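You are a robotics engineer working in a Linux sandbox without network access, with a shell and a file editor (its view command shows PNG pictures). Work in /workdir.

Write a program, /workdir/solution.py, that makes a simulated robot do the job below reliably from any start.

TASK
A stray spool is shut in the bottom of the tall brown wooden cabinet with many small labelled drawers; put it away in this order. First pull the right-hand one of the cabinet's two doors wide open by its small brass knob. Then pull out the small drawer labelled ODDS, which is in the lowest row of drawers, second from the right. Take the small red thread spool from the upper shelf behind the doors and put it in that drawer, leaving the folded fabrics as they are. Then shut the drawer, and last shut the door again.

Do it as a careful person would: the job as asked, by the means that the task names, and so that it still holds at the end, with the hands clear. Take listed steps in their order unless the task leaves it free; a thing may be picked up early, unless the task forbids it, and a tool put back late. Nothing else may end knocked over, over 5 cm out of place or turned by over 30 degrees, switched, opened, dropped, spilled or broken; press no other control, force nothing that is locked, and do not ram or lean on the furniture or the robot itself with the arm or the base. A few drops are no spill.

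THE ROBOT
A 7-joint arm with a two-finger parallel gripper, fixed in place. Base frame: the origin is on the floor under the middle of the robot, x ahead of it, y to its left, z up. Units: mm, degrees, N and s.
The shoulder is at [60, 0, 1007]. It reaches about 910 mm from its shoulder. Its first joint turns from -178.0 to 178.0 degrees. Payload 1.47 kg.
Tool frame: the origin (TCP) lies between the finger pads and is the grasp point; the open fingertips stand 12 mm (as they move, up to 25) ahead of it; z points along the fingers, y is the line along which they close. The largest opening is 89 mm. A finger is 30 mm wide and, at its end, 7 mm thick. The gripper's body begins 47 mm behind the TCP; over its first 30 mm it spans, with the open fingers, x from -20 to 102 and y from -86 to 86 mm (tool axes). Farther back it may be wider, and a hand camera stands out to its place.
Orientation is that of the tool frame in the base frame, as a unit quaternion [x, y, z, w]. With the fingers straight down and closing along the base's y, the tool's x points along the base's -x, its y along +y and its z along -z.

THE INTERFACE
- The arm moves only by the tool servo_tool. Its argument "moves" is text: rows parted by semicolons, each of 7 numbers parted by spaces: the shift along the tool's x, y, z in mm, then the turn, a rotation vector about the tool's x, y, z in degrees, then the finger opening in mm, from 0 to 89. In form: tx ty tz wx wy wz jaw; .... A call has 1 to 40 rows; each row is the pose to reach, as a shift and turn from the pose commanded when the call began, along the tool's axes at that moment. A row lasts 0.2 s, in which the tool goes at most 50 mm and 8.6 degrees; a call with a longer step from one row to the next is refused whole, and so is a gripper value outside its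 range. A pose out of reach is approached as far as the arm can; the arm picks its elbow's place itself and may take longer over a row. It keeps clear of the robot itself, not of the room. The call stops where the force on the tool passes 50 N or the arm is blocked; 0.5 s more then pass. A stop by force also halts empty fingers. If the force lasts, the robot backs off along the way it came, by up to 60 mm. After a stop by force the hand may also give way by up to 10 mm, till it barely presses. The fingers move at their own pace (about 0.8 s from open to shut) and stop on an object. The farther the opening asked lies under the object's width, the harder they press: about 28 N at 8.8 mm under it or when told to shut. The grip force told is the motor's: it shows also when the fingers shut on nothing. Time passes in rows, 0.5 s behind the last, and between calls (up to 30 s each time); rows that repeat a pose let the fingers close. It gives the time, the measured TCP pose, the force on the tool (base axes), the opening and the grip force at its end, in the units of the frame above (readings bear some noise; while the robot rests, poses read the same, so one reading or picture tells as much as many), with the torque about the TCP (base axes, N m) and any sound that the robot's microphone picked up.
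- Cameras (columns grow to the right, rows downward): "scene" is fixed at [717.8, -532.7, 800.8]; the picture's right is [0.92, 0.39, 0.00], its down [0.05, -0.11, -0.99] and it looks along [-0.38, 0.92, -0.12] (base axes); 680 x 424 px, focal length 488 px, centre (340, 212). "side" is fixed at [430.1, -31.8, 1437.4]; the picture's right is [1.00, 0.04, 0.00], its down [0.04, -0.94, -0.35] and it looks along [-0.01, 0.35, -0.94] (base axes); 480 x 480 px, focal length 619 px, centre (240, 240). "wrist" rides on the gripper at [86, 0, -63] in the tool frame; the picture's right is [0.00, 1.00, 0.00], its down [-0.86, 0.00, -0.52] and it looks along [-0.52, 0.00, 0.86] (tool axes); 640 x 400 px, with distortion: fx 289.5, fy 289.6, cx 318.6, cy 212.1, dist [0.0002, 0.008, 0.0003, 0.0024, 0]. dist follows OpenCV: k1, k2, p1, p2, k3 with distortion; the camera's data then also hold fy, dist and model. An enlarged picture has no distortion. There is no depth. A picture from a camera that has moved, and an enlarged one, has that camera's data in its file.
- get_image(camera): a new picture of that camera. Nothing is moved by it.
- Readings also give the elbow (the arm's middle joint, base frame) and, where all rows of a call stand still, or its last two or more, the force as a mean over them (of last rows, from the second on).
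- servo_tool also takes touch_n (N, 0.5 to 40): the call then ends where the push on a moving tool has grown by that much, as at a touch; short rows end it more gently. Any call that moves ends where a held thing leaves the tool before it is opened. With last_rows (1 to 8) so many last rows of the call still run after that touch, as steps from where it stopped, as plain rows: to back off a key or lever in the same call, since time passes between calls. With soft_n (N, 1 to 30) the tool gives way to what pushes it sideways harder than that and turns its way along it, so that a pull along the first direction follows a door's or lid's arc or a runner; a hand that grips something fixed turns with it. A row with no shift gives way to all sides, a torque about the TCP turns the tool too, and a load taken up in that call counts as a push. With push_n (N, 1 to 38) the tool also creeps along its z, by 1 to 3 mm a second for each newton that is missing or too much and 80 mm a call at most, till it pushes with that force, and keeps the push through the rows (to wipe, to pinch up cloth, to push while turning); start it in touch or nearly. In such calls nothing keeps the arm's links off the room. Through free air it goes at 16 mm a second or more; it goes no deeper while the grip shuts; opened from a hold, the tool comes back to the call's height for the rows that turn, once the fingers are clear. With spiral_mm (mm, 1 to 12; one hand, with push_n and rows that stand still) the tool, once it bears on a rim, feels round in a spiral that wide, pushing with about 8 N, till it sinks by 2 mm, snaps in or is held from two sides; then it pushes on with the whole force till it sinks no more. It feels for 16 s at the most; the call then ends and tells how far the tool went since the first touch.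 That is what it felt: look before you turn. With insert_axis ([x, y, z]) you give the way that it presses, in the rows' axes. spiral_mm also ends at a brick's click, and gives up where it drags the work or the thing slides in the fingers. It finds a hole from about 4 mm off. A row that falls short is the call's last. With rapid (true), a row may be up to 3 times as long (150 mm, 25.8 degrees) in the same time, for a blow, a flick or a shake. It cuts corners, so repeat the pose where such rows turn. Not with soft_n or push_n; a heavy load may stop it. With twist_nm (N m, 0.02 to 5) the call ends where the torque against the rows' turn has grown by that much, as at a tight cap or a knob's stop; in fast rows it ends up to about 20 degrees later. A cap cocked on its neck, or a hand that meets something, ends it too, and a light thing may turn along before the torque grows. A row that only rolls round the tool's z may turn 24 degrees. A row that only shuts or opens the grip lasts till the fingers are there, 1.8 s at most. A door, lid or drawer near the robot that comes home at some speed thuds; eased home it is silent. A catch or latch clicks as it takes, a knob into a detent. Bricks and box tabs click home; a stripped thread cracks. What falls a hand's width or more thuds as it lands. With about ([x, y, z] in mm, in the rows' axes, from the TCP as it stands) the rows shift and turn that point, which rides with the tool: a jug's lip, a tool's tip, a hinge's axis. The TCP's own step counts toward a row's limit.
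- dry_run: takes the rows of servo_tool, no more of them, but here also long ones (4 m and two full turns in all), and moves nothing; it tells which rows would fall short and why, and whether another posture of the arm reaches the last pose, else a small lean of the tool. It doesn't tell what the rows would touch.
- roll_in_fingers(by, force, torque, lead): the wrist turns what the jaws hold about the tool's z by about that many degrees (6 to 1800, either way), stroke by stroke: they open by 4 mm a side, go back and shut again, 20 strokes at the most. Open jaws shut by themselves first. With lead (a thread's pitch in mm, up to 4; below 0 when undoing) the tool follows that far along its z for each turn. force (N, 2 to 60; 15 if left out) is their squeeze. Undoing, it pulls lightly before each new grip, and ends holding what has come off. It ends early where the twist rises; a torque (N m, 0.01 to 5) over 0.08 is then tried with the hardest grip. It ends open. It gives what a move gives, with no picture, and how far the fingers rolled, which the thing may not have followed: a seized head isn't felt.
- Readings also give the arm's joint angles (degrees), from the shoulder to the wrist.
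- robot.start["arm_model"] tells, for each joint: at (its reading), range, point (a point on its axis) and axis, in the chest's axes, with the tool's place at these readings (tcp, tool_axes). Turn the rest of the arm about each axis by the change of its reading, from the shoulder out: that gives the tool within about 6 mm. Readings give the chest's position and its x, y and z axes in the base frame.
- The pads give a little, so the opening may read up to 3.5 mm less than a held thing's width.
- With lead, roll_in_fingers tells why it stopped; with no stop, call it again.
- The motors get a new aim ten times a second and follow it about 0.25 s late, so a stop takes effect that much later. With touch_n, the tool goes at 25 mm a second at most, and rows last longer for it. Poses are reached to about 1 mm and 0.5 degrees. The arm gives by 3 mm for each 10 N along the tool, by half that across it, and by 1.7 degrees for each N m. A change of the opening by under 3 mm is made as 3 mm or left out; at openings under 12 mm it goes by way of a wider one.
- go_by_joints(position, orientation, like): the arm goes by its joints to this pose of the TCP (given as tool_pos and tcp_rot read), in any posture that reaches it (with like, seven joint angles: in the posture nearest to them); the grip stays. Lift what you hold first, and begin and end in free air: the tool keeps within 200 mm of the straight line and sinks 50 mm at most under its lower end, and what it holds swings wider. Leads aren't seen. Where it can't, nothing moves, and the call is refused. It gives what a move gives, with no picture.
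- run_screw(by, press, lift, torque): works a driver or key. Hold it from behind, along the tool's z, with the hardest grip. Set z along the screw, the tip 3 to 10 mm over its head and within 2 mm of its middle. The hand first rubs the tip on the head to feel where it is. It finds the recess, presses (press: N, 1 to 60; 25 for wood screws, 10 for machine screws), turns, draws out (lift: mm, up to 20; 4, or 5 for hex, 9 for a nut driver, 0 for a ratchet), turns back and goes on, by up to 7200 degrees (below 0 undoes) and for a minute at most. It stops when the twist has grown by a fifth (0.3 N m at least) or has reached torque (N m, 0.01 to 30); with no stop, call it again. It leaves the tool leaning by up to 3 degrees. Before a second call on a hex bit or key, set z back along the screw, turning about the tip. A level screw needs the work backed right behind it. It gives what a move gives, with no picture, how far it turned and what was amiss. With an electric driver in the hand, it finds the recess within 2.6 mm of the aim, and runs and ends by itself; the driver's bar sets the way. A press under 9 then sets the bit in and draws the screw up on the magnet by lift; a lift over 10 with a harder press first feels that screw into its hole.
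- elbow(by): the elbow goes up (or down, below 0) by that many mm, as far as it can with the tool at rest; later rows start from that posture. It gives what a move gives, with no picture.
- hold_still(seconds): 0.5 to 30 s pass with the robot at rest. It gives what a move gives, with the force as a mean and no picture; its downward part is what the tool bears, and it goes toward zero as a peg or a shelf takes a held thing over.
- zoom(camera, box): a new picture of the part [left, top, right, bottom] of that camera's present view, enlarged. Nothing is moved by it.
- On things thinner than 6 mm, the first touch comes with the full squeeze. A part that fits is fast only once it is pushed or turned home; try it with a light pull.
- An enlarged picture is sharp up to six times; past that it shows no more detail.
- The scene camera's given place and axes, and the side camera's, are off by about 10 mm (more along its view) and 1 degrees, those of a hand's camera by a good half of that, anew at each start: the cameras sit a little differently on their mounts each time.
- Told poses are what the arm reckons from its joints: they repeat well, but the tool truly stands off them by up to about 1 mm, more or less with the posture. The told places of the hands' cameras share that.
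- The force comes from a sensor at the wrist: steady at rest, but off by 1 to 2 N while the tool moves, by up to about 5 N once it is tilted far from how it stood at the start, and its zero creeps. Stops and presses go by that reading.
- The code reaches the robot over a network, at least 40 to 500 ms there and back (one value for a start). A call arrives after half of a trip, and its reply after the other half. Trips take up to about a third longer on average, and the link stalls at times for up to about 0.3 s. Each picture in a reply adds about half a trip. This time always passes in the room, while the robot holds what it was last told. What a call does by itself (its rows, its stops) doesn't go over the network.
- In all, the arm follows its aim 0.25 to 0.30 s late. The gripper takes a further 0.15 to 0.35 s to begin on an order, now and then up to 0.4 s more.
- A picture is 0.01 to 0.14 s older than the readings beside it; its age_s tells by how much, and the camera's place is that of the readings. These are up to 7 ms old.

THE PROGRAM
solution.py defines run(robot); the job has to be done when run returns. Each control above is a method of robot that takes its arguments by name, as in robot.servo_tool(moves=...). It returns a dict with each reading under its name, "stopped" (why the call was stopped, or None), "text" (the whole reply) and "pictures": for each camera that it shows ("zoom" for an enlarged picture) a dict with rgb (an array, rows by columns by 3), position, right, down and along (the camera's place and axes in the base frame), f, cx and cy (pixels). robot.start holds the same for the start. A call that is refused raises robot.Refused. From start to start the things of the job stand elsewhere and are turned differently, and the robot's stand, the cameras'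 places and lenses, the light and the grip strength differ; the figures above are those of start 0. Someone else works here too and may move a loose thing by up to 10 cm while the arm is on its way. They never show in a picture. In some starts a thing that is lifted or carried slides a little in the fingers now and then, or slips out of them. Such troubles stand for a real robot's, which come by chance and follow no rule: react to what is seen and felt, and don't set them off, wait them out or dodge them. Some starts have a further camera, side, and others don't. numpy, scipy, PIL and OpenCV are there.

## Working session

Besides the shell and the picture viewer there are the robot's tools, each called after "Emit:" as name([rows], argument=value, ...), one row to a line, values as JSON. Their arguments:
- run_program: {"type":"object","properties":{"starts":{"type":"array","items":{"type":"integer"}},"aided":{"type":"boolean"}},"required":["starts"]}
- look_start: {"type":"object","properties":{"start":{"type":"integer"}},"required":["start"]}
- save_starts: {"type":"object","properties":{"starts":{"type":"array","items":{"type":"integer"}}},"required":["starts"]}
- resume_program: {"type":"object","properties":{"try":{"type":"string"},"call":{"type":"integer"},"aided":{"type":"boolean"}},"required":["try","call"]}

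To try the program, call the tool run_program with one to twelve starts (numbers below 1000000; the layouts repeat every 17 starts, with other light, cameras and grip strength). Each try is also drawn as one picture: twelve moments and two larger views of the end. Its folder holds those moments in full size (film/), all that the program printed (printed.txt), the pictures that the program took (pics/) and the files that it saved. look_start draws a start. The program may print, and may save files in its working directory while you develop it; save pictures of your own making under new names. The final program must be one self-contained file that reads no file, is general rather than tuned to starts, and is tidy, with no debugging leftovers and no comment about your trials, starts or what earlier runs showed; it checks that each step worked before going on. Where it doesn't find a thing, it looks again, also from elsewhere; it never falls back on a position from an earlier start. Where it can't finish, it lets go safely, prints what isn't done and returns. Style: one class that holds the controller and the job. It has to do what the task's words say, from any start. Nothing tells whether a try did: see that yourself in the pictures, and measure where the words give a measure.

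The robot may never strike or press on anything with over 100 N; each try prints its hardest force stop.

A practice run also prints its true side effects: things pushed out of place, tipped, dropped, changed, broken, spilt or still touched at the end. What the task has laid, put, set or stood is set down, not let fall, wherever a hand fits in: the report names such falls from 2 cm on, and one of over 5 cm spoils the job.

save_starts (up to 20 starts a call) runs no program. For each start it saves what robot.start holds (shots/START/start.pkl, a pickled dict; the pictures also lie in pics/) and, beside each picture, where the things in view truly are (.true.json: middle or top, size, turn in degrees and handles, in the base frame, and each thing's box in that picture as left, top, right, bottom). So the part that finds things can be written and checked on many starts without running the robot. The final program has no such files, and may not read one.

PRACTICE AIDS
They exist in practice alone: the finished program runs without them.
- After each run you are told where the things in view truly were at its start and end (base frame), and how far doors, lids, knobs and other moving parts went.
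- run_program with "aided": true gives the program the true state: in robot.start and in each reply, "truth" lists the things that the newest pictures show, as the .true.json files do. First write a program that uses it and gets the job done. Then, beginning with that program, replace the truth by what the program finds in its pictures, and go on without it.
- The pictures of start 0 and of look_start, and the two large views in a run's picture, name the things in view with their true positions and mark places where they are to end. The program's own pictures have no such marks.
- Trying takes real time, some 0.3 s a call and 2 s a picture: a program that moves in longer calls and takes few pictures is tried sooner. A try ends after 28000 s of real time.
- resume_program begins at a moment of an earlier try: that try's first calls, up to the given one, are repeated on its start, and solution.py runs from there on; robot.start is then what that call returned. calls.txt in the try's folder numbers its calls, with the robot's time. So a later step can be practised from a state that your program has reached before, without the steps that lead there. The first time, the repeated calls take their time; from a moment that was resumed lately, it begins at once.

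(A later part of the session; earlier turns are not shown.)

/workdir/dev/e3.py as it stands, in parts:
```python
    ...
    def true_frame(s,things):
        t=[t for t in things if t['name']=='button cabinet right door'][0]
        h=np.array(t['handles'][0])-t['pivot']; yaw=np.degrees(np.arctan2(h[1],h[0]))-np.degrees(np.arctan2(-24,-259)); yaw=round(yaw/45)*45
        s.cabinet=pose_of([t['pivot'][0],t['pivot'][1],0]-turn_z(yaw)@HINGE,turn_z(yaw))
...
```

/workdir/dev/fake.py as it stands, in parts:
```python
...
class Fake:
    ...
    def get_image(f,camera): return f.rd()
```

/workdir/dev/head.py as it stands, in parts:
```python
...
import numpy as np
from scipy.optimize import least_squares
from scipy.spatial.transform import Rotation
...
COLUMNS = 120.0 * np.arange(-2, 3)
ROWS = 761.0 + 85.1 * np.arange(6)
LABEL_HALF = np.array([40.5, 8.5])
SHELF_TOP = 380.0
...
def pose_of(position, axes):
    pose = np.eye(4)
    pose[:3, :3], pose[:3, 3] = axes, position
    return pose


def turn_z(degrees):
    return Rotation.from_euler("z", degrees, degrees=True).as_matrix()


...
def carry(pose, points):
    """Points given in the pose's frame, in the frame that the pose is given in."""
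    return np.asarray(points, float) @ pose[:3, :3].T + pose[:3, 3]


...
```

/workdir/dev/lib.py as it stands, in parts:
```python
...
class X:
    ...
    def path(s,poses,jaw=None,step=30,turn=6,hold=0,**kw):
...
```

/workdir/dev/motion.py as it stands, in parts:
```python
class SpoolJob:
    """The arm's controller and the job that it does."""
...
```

```bash
cd /workdir
cat > dev/sight.py <<'E'
    # ---------------------------------------------------------------- seeing

    def picture(self, camera="wrist"):
        return self.view_of(self.robot.get_image(camera=camera)["pictures"][camera], camera == "wrist")

    def view_of(self, picture, on_hand):
        """A picture freed of distortion, with its lens matrix and the camera's told pose."""
        lens = np.array([[picture["f"], 0, picture["cx"]], [0, picture.get("fy", picture["f"]), picture["cy"]], [0, 0, 1]])
        rgb = np.asarray(picture["rgb"], np.float32)
        if picture.get("dist") is not None:
            maps = cv2.initUndistortRectifyMap(lens, np.array(picture["dist"], float), None, lens, rgb.shape[1::-1], cv2.CV_32FC1)
            rgb = cv2.remap(rgb, *maps, cv2.INTER_LINEAR, borderMode=cv2.BORDER_REPLICATE)
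        axes = Rotation.from_matrix(np.array([picture["right"], picture["down"], picture["along"]]).T).as_matrix()
        return {"rgb": rgb, "lens": lens, "told": pose_of(picture["position"], axes), "on_hand": on_hand}

    def eye(self, view, cabinet=None, mount=None):
        """The camera's pose in the cabinet frame, with the hand camera's mounting error taken out."""
        cabinet = self.cabinet if cabinet is None else cabinet
        mount = (self.mount if mount is None else mount) * view["on_hand"]
        error = pose_of(mount[:3], Rotation.from_rotvec(mount[3:], degrees=True).as_matrix())
        return np.linalg.inv(cabinet) @ view["told"] @ error

    def pixels(self, view, points, eye=None):
        """Where points of the cabinet frame show; those behind the camera fall far outside."""
        local = carry(np.linalg.inv(self.eye(view) if eye is None else eye), points) @ view["lens"].T
        return np.where(local[..., 2:] > 10, local[..., :2] / np.maximum(local[..., 2:], 10), -1e4)

    def sample(self, view, image, points):
        """The image's values at points of the cabinet frame, NaN outside the picture."""
        spots = self.pixels(view, points).reshape(-1, 2)
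        values = map_coordinates(image, spots.T[::-1], order=1, cval=np.nan)
        return values.reshape(np.shape(points)[:-1])

    def label_spots(self, view):
        """Pixels at the middles of pale patches that have brown wood all round them."""
        rgb = cv2.GaussianBlur(view["rgb"], (0, 0), 0.7) + 4
        wood = ((rgb[..., 0] > 1.45 * rgb[..., 2]) & (rgb[..., 0] > 1.15 * rgb[..., 1])).astype(np.float32)
        blue = np.log(rgb[..., 2] + 6)
        ground = cv2.GaussianBlur(blue * wood, (0, 0), 12) / (cv2.GaussianBlur(wood, (0, 0), 12) + 1e-4)
        pale = cv2.morphologyEx((blue > ground + 0.6).astype(np.uint8), cv2.MORPH_CLOSE, np.ones((3, 3), np.uint8))
        spots = []
        for outline in cv2.findContours(pale, cv2.RETR_EXTERNAL, cv2.CHAIN_APPROX_SIMPLE)[0]:
            hull = cv2.convexHull(outline)
            moments = cv2.moments(hull)
            if not 35 < moments["m00"] < 9000:
                continue
            patch = cv2.fillConvexPoly(np.zeros_like(pale), hull, 1)
            rim = cv2.dilate(patch, np.ones((9, 9), np.uint8)) > cv2.dilate(patch, np.ones((5, 5), np.uint8))
            red, _, blue_mean = rgb[patch > 0].mean(axis=0)
            if wood[rim].mean() > 0.6 and pale[patch > 0].mean() > 0.55 and blue_mean > 0.55 * red:
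                spots.append((moments["m10"] / moments["m00"], moments["m01"] / moments["m00"]))
        return np.array(spots).reshape(-1, 2)

    def match_grid(self, view):
        """Fit the grid of labels to one picture; gives a score and the cabinet's pose."""
        spots = self.label_spots(view)
        if len(spots) < 5:
            return 0.0, None
        height, width = view["rgb"].shape[:2]
        marks = np.ones((height, width), np.uint8)
        marks[tuple(np.round(spots).astype(int).T[::-1])] = 0
        distance = cv2.distanceTransform(marks, cv2.DIST_L2, 3)
        camera, focal = view["told"], view["lens"][0, 0]

        def shown(guesses):
            x, y, z, yaw = (guesses[:, i, None] for i in range(4))
            points = np.stack([x + LABELS[:, 0] * np.cos(np.radians(yaw)), y + LABELS[:, 0] * np.sin(np.radians(yaw)),
                               z + LABELS[:, 2]], axis=-1)
            return self.pixels(view, points, camera), np.linalg.norm(points - camera[:3, 3], axis=-1) / focal

        def score(guesses, slack):
            places, scale = shown(guesses)
            inside = ((places > 8) & (places < (width - 8, height - 8))).all(axis=-1)
            column, row = np.clip(np.round(places), 0, (width - 1, height - 1)).astype(int).transpose(2, 0, 1)
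            hits = np.exp(-(distance[row, column] * scale / slack) ** 2)
            return ((1.4 * hits - 0.4) * inside).sum(axis=1)

        guesses = []
        for spot in spots[np.argsort(np.linalg.norm(spots - np.median(spots, axis=0), axis=1))[:6]]:
            ray = camera[:3, :3] @ np.linalg.solve(view["lens"], (*spot, 1))
            ray /= np.linalg.norm(ray)
            facing = np.degrees(np.arctan2(ray[1], ray[0])) - 90
            reach, yaw, u = (grid.ravel() for grid in np.meshgrid(
                np.geomspace(200, 2000, 70), facing + np.arange(-78, 79, 3), COLUMNS))
            point = camera[:3, 3] + reach[:, None] * ray
            lift = point[:, 2] - ROWS[np.abs(point[:, 2, None] - ROWS).argmin(axis=1)]
            guesses.append(np.c_[point[:, 0] - u * np.cos(np.radians(yaw)), point[:, 1] - u * np.sin(np.radians(yaw)),
                                 lift, yaw][np.abs(lift) < 55])
        guesses = np.vstack(guesses)
        if not len(guesses):
            return 0.0, None
        fits = []
        for guess in guesses[np.argsort(-score(guesses, 16))[:12]]:
            for slack in (22, 12):
                places, scale = shown(guess[None])
                apart = np.linalg.norm(places[0][:, None] - spots, axis=2)
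                used = apart.min(axis=1) * scale[0] < slack
                seen = spots[apart.argmin(axis=1)][used]
                if len(seen) >= 4:
                    guess = least_squares(lambda g: np.r_[(shown(g[None])[0][0][used] - seen).ravel(), g[2] / 20],
                                          guess, loss="soft_l1", max_nfev=20).x
            fits.append(guess)
        scores = score(np.array(fits), 8) - (np.array(fits)[:, 2] / 30) ** 2
        x, y, _, yaw = fits[scores.argmax()]
        return scores.max(), pose_of((x, y, 0), turn_z(yaw))

    def label_middles(self, view):
        """Pairs (label's middle in the cabinet frame, its pixel) for the labels that show whole."""
        blue = np.log(view["rgb"][..., 2] + 10)
        across, up = np.arange(-70, 70.1, 0.5), np.arange(-38, 38.1, 0.5)
        grid = np.stack(np.broadcast_arrays(across[None], 0.0, up[:, None]), axis=-1)
        pairs = []
        for label in LABELS:
            patch = self.sample(view, blue, label + grid)
            if np.isfinite(patch).mean() < 0.5:
                continue
            wood, paper = np.nanpercentile(patch, (40, 95))
            pale = cv2.morphologyEx((patch > (wood + paper) / 2).astype(np.uint8), cv2.MORPH_CLOSE, np.ones((7, 7), np.uint8))
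            for outline in cv2.findContours(pale, cv2.RETR_EXTERNAL, cv2.CHAIN_APPROX_SIMPLE)[0] if paper > wood + 0.5 else ():
                left, low, wide, high = cv2.boundingRect(outline)
                if (np.abs(np.array([wide, high]) / 4 - LABEL_HALF) > (4, 4)).any() or min(left, low) < 8:
                    continue
                around = patch[low - 8:low + high + 8, left - 8:left + wide + 8]
                if around.shape != (high + 16, wide + 16) or np.isnan(around).any():
                    continue
                edges_u = across[left - 8] + 0.5 * band_edges(np.percentile(around[10:-10], 70, axis=0))
                edges_z = up[low - 8] + 0.5 * band_edges(np.percentile(around[:, 10:-10], 70, axis=1))
                if (np.abs(np.r_[np.diff(edges_u), np.diff(edges_z)] / 2 - LABEL_HALF) < (3, 2.5)).all():
                    pairs.append((label, self.pixels(view, label + (edges_u.mean(), 0, edges_z.mean()))))
        return pairs

    def fit_cabinet(self, views):
        """Refine the cabinet's pose and the hand camera's mounting together; gives the labels used and their scatter."""
        found = [(view, np.array([p[0] for p in pairs]), np.array([p[1] for p in pairs]))
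                 for view in views for pairs in [self.label_middles(view)] if pairs]
        if not found:
            return 0, np.inf

        def moved(values):
            return self.cabinet @ pose_of((values[0], values[1], 0), turn_z(values[2]))

        def misses(values):
            seen = [(self.pixels(view, labels, self.eye(view, moved(values), values[3:])) - spots).ravel() / 0.5
                    for view, labels, spots in found]
            return np.concatenate(seen + [values[:3] / (60, 60, 8), values[3:] / (3, 3, 4, 0.5, 0.5, 0.5)])

        fit = least_squares(misses, np.r_[0, 0, 0, self.mount], loss="soft_l1")
        self.cabinet, self.mount = moved(fit.x), fit.x[3:]
        return sum(len(labels) for _, labels, _ in found), 0.5 * np.sqrt(np.mean(fit.fun[:-9] ** 2))

E
python3 - <<'E'
s=open('dev/head.py').read()
s=s.replace("from scipy.optimize","from scipy.ndimage import map_coordinates\nfrom scipy.optimize")
s=s.replace("LABEL_HALF =","LABELS = np.array([(u, 0.0, z) for z in ROWS for u in COLUMNS])\nLABEL_HALF =")
s+='''
def band_edges(profile):
    """Where a profile first rises through, and last falls through, the middle of its range."""
    above = profile - (np.percentile(profile, 60) + min(profile[:3].mean(), profile[-3:].mean())) / 2
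    inside = np.nonzero(above[1:-1] > 0)[0] + 1
    if not len(inside):
        return np.zeros(2)
    first, last = inside[0], inside[-1]
    return np.array([first - above[first] / max(above[first] - above[first - 1], above[first]),
                     last + above[last] / max(above[last] - above[last + 1], above[last])])

'''
open('dev/head.py','w').write(s)
E
cat dev/head.py dev/motion.py dev/sight.py dev/e3.py > solution.py
cat > tc.py <<'E'
import sys,time,glob; sys.path.insert(0,'dev')
import solution as M
from solution import *
from fake import Fake
np.set_printoptions(precision=0,suppress=True,linewidth=200)
for n in sorted(int(d.split('/')[1]) for d in glob.glob('shots/*')):
    f=Fake(n,M); s=SpoolJob(f); s.true_frame(f.start['truth']); out='%3d'%n
    for c,p in f.start['pictures'].items():
        t=time.time(); v=s.view_of(p,c=='wrist'); sc,T=s.match_grid(v)
        out+=' | %s n%2d sc %4.1f '%(c[:2],len(s.label_spots(v)),sc)
        if T is None: out+=' '*14
        else: E=np.linalg.inv(s.cabinet)@T; out+='%4.0f %4.0f %4.1f'%(*E[:2,3],np.degrees(np.arctan2(E[1,0],E[0,0])))
    print(out)
E
time OMP_NUM_THREADS=1 python3 tc.py
```

```text
  0 | sc n27 sc 19.5   -7  -10  0.7 | wr n 5 sc  1.8  107   -4 -5.2 | si n10 sc  6.9   -4    1  0.1
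  1 | sc n21 sc 13.8    8   -6 -1.0 | wr n11 sc  4.1  -10    1  0.4 | si n11 sc  4.6  238   -8 -0.0
  2 | sc n19 sc  9.1    7    2 -0.1 | wr n 2 sc  0.0                | si n20 sc  8.1  -16   -1  0.8
  3 | sc n17 sc  8.9   22  -37 -0.4 | wr n 8 sc  1.6 -117  -32 -1.7 | si n22 sc 10.7   29   -3 -0.4
  4 | sc n26 sc 13.1    8    6 -1.5 | wr n 3 sc  0.0                | si n20 sc 10.4  -31   -5  0.3
  5 | sc n28 sc 16.0    4   -8  0.6 | wr n 4 sc  0.0                | si n10 sc  5.3   -9   19  0.4
  6 | sc n15 sc 11.2  -10   24 -0.1 | wr n 8 sc  2.1   -1   -2  0.1 | si n23 sc  9.8   22   -7  0.0
  7 | sc n20 sc 13.5    2  -15 -0.2 | wr n 5 sc  1.5    8   12  3.4 | si n22 sc  7.4  219   -1 -0.7
  8 | sc n23 sc 14.3  -15   13  0.9 | wr n 3 sc  0.0                | si n24 sc  9.6   32  -10 -0.2
  9 | sc n18 sc 11.5    2   10  0.8 | wr n 0 sc  0.0                | si n12 sc  8.6   -5   -5 -0.3
 10 | sc n25 sc 15.5   -5    5  0.1 | wr n10 sc  4.1   -3    6 -0.2 | si n 8 sc  5.6  370   -4 -0.9
 11 | sc n25 sc 15.3    8    8  0.1 | wr n 5 sc  2.0  462  -89 -21.3 | si n16 sc  5.3    1   -0 -0.0
 12 | sc n17 sc 10.3    1   17 -0.1 | wr n 9 sc  4.3   -2   -0  0.4 | si n19 sc  8.0   -3    8  0.4
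 13 | sc n25 sc 17.9   -9    4  0.4 | wr n 3 sc  0.0                | si n15 sc 12.5    1    4 -0.4
 14 | sc n23 sc 13.7   14   -8  0.1 | wr n 9 sc  2.2  -47 -201 56.5 | si n11 sc  6.6  247   -6 -0.3
 15 | sc n22 sc 18.2    1   21 -0.8 | wr n 6 sc  1.3 -124  -24 -4.4 | si n16 sc 12.6   10   -4 -0.0
 16 | sc n25 sc 19.8   -5   19  0.4 | wr n 5 sc  0.9  -24  -68 -8.0 | si n12 sc  9.2  -15   -6  0.7
 17 | sc n35 sc 21.2   19   33 -0.9 | wr n 4 sc  0.0                | si n16 sc  5.0   -9    8  0.2
 18 | sc n20 sc 14.5    2    1  0.3 | wr n10 sc  7.1   -9    3 -0.1 | si n35 sc 15.5   29   -9 -0.3
 19 | sc n27 sc 17.9    7   -1 -0.1 | wr n 7 sc  2.3   -0   -1 -0.1 | si n19 sc  7.2    5    7 -0.1
 20 | sc n29 sc 13.8   -0   15 -1.0 | wr n 3 sc  0.0                | si n21 sc  8.0  144    3  0.0
 21 | sc n16 sc 10.9  -17    4  0.7 | wr n 8 sc  5.1   -7   -6  1.0 | si n14 sc  5.6  120    9  0.1
 22 | sc n24 sc 16.7   -2    2 -0.4 | wr n 5 sc  0.7  -23 -139 -35.0 | si n29 sc 12.8   24  -15 -0.1
 23 | sc n15 sc 13.1    3   -2  0.2 | wr n 8 sc  3.6   -9    5 -0.4 | si n16 sc  3.9  -28  -19 -0.0
 24 | sc n22 sc 15.2    6   -3 -0.5 | wr n 4 sc  0.0                | si n24 sc 10.9  -23   -7  0.3
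 25 | sc n17 sc 13.6  -11   -7 -0.9 | wr n 7 sc  1.8   59  303 -37.9 | si n20 sc  9.8   26  -12 -0.1
 26 | sc n17 sc 13.1   -2   14 -0.8 | wr n 2 sc  0.0                | si n22 sc  4.5   28   -7 -0.1
 27 | sc n19 sc 15.4  -10   -0 -0.1 | wr n 4 sc  0.0                | si n12 sc  8.4   -9    6 -0.4
 28 | sc n25 sc 15.3  -10  -13  1.1 | wr n 9 sc  4.5   -2    2 -0.7 | si n 7 sc  3.5  355   14  0.8
 29 | sc n25 sc 18.8   -6    6  0.3 | wr n 9 sc  0.7  -19  175 -44.8 | si n14 sc  3.1   -9    9  0.2
 30 | sc n19 sc 12.0   -7    8 -0.1 | wr n11 sc  5.5   -7    4 -0.1 | si n23 sc 11.7   29   -6  0.6
 31 | sc n22 sc 19.0   28    2 -0.6 | wr n 4 sc  0.0                | si n12 sc  0.3    3   24 -0.2
 32 | sc n23 sc 19.5    5   11  0.3 | wr n 6 sc -0.0  391   63 80.0 | si n19 sc  6.3  218   -3 -0.1
 33 | sc n22 sc 10.4    0  -14  1.0 | wr n12 sc  4.4    2    1 -1.1 | si n17 sc  9.2   17   -4 -0.4
 35 | sc n26 sc 20.1   14   -2 -0.4 | wr n 4 sc  0.0                | si n29 sc 12.5   17   -6  0.1
 40 | sc n23 sc 18.8 -100   14 -1.4 | wr n 2 sc  0.0                | si n18 sc  6.3    4    7  0.0
 43 | sc n20 sc 14.6    5   18  0.1 | wr n 8 sc  4.1   -1    7  0.0 | si n27 sc  6.4   -1   -5 -0.0
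real	0m34.147s
user	0m29.946s
sys	0m4.134s
```

```bash
cd /workdir; cat > dev/util.py <<'E'
import sys,time,glob,json,cv2,numpy as np; sys.path.insert(0,'/workdir/dev'); sys.path.insert(0,'/workdir')
import solution as M
from solution import *
from fake import Fake
np.set_printoptions(precision=1,suppress=True,linewidth=200)
def load(f):
    c=json.load(open(f[:-4]+'.json')); c['rgb']=cv2.imread(f)[:,:,::-1].copy(); return c
def truth_frame(n):
    L={0:(666,50,45),1:(666,50,45),2:(616,50,-45),3:(616,100,45),4:(666,50,45),5:(666,100,45),6:(666,-250,0),7:(616,50,45),8:(666,-50,45),9:(666,-350,0),10:(666,0,45),11:(666,100,45),12:(666,-50,45),13:(616,50,0),14:(666,50,45),15:(666,-50,45),16:(666,50,45)}
    d,u,yaw=L[n%17]; R=turn_z(yaw-90); return pose_of(R@(u,d,0),R)
def job(n):
    s=SpoolJob(Fake(n%17,M)); s.cabinet=truth_frame(n); return s
def err(T,n):
    E=np.linalg.inv(truth_frame(n))@T; return np.array([*carry(E,(80,0,0))[:2]-(80,0),np.degrees(np.arctan2(E[1,0],E[0,0]))])
E
cat > t.py <<'E'
exec(open('dev/util.py').read())
for n in (9,2,3):
    s=job(n); V=[s.view_of(load(f),True) for f in sorted(glob.glob(f'runs/006_start{n}/pics/*wrist.png'))]
    print([len(s.label_middles(v)) for v in V])
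    for sel in ([1],[1,2],[1,2,3],[1,2,3,5],[1,2,3,5,7]):
        s.cabinet=truth_frame(n)@pose_of((8,-10,0),turn_z(1)); s.mount[:]=0
        s.fit_cabinet([V[i] for i in sel]); r=s.fit_cabinet([V[i] for i in sel]); print(n,sel,r,'err',err(s.cabinet,n).round(2).tolist(),'mount',s.mount)
    res=[]
    for v in V:
        for l,px in s.label_middles(v):
            e=s.eye(v); ray=e[:3,:3]@np.linalg.solve(v['lens'],(*px,1)); p=e[:3,3]-ray*e[1,3]/ray[1]; res.append((l[2],l[0],*(p-l)[[0,2]]))
    res=np.array(res); print([(z,res[res[:,0]==z,2:].mean(0).round(2).tolist()) for z in np.unique(res[:,0])],[(z,res[res[:,1]==z,2:].mean(0).round(2).tolist()) for z in np.unique(res[:,1])])
E
OMP_NUM_THREADS=1 python3 t.py | sed 's/np.float64//g'
```

```text
[0, 6, 0, 0, 0, 3, 3, 2, 0, 0]
9 [1] (6, (0.05089225894944946)) err [-1.48, -6.54, 0.16] mount [ 0.  -1.4  0.5  0.1  0.   0.2]
9 [1, 2] (6, (0.05089225894944946)) err [-1.48, -6.54, 0.16] mount [ 0.  -1.4  0.5  0.1  0.   0.2]
9 [1, 2, 3] (6, (0.05089225894944946)) err [-1.48, -6.54, 0.16] mount [ 0.  -1.4  0.5  0.1  0.   0.2]
9 [1, 2, 3, 5] (8, (0.09208849740432667)) err [-1.03, -6.39, 0.14] mount [ 0.  -2.2  0.8 -0.1 -0.   0.1]
9 [1, 2, 3, 5, 7] (10, (0.1160127887804618)) err [-1.05, 0.6, 0.11] mount [-0.  -0.6  7.6 -0.1 -0.   0.1]
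[((761.0), [0.0, 0.04]), ((846.1), [-0.26, 0.23])] [((-120.0), [-0.12, 0.18]), ((0.0), [-0.06, 0.05]), ((120.0), [-0.25, 0.21]), ((240.0), [0.03, 0.0])]
[0, 6, 0, 1, 0, 2, 3, 2, 0, 0]
2 [1] (6, (0.10742611431684054)) err [-0.93, 5.35, 0.6] mount [ 0.  -2.6  0.9 -0.  -0.  -0. ]
2 [1, 2] (6, (0.10742611431684054)) err [-0.93, 5.35, 0.6] mount [ 0.  -2.6  0.9 -0.  -0.  -0. ]
2 [1, 2, 3] (7, (0.10849939596370775)) err [0.17, 1.09, 0.57] mount [-0.9 -4.6 -3.1 -0.2 -0.   0. ]
2 [1, 2, 3, 5] (9, (0.08146193342016214)) err [2.24, 2.13, 0.07] mount [-0.6 -5.4 -1.8 -0.5 -0.5  0.1]
2 [1, 2, 3, 5, 7] (11, (0.09308212534727137)) err [1.49, 0.02, -0.03] mount [ 0.1 -5.8 -3.9 -0.4 -0.5  0.1]
[((761.0), [0.01, 0.02]), ((846.1), [-0.01, 0.0])] [((-240.0), [0.02, 0.0]), ((-120.0), [-0.08, 0.02]), ((0.0), [0.05, 0.01]), ((120.0), [0.16, 0.07]), ((240.0), [-0.03, -0.03])]
[2, 4, 0, 0, 0, 2, 3, 2, 0, 0]
3 [1] (4, (0.05197265679436191)) err [-0.85, 6.37, -0.19] mount [-0.  -0.5 -5.9  0.2  0.2 -0. ]
3 [1, 2] (4, (0.05197265679436191)) err [-0.85, 6.37, -0.19] mount [-0.  -0.5 -5.9  0.2  0.2 -0. ]
3 [1, 2, 3] (4, (0.05197265679436191)) err [-0.85, 6.37, -0.19] mount [-0.  -0.5 -5.9  0.2  0.2 -0. ]
3 [1, 2, 3, 5] (6, (0.08145020028984758)) err [0.84, -0.51, 0.03] mount [ 2.   2.4 -9.5 -0.8  0.2 -0.2]
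3 [1, 2, 3, 5, 7] (9, (0.5330103808964186)) err [0.88, -0.28, 0.07] mount [ 2.5  3.  -9.2 -0.6  0.1 -0.3]
[((761.0), [0.09, -0.11]), ((846.1), [-0.35, -0.94])] [((-120.0), [-0.1, -0.58]), ((0.0), [-0.05, 0.01]), ((120.0), [0.26, -0.29]), ((240.0), [0.03, -0.15])]
```

```bash
cd /workdir
cat > t.py <<'E'
exec(open('dev/util.py').read())
ims=[]
for n,sp in ((9,(130,40)),(2,(112.3,46.7)),(3,(110.9,41))):
    s=job(n); V=[s.view_of(load(f),True) for f in sorted(glob.glob(f'runs/006_start{n}/pics/*wrist.png'))]
    s.fit_cabinet([V[i] for i in (1,2,3,5,7)]); s.fit_cabinet([V[i] for i in (1,2,3,5,7)])
    for v in (V[6],V[-1]):
        e=s.eye(v)[:3,3]; c=np.array([*sp,402]); z=(c-e)/np.linalg.norm(c-e); x=np.cross(z,(0,0,1)); x/=np.linalg.norm(x); y=np.cross(z,x)
        A,B=np.meshgrid(np.arange(-35,35,.25),np.arange(-45,45,.25)); P=c+A[...,None]*x+B[...,None]*y
        im=np.stack([s.sample(v,v['rgb'][...,k],P) for k in (2,1,0)],-1).astype(np.uint8).copy()
        for h in (380,424):
            for a in np.radians(np.arange(0,360,15)):
                p=np.array([sp[0]+15*np.cos(a),sp[1]+15*np.sin(a),h]); p=e+(p-e)*((c-e)@z)/((p-e)@z)-c
                cv2.circle(im,(int((p@x+35)*4),int((p@y+45)*4)),1,(0,255,0),-1)
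        ims.append(im); print(n,im[215,140][::-1],im[340,20][::-1])
cv2.imwrite('v.png',np.hstack(ims))
E
OMP_NUM_THREADS=1 python3 t.py
```

```text
9 [171  46  43] [0 0 0]
9 [174  51  47] [121  78  45]
2 [150  36  33] [104  66  36]
2 [138  35  32] [101  62  31]
3 [0 0 0] [0 0 0]
3 [143  42  43] [92 61 37]/workdir/t.py:9: RuntimeWarning: invalid value encountered in cast
  im=np.stack([s.sample(v,v['rgb'][...,k],P) for k in (2,1,0)],-1).astype(np.uint8).copy()
```

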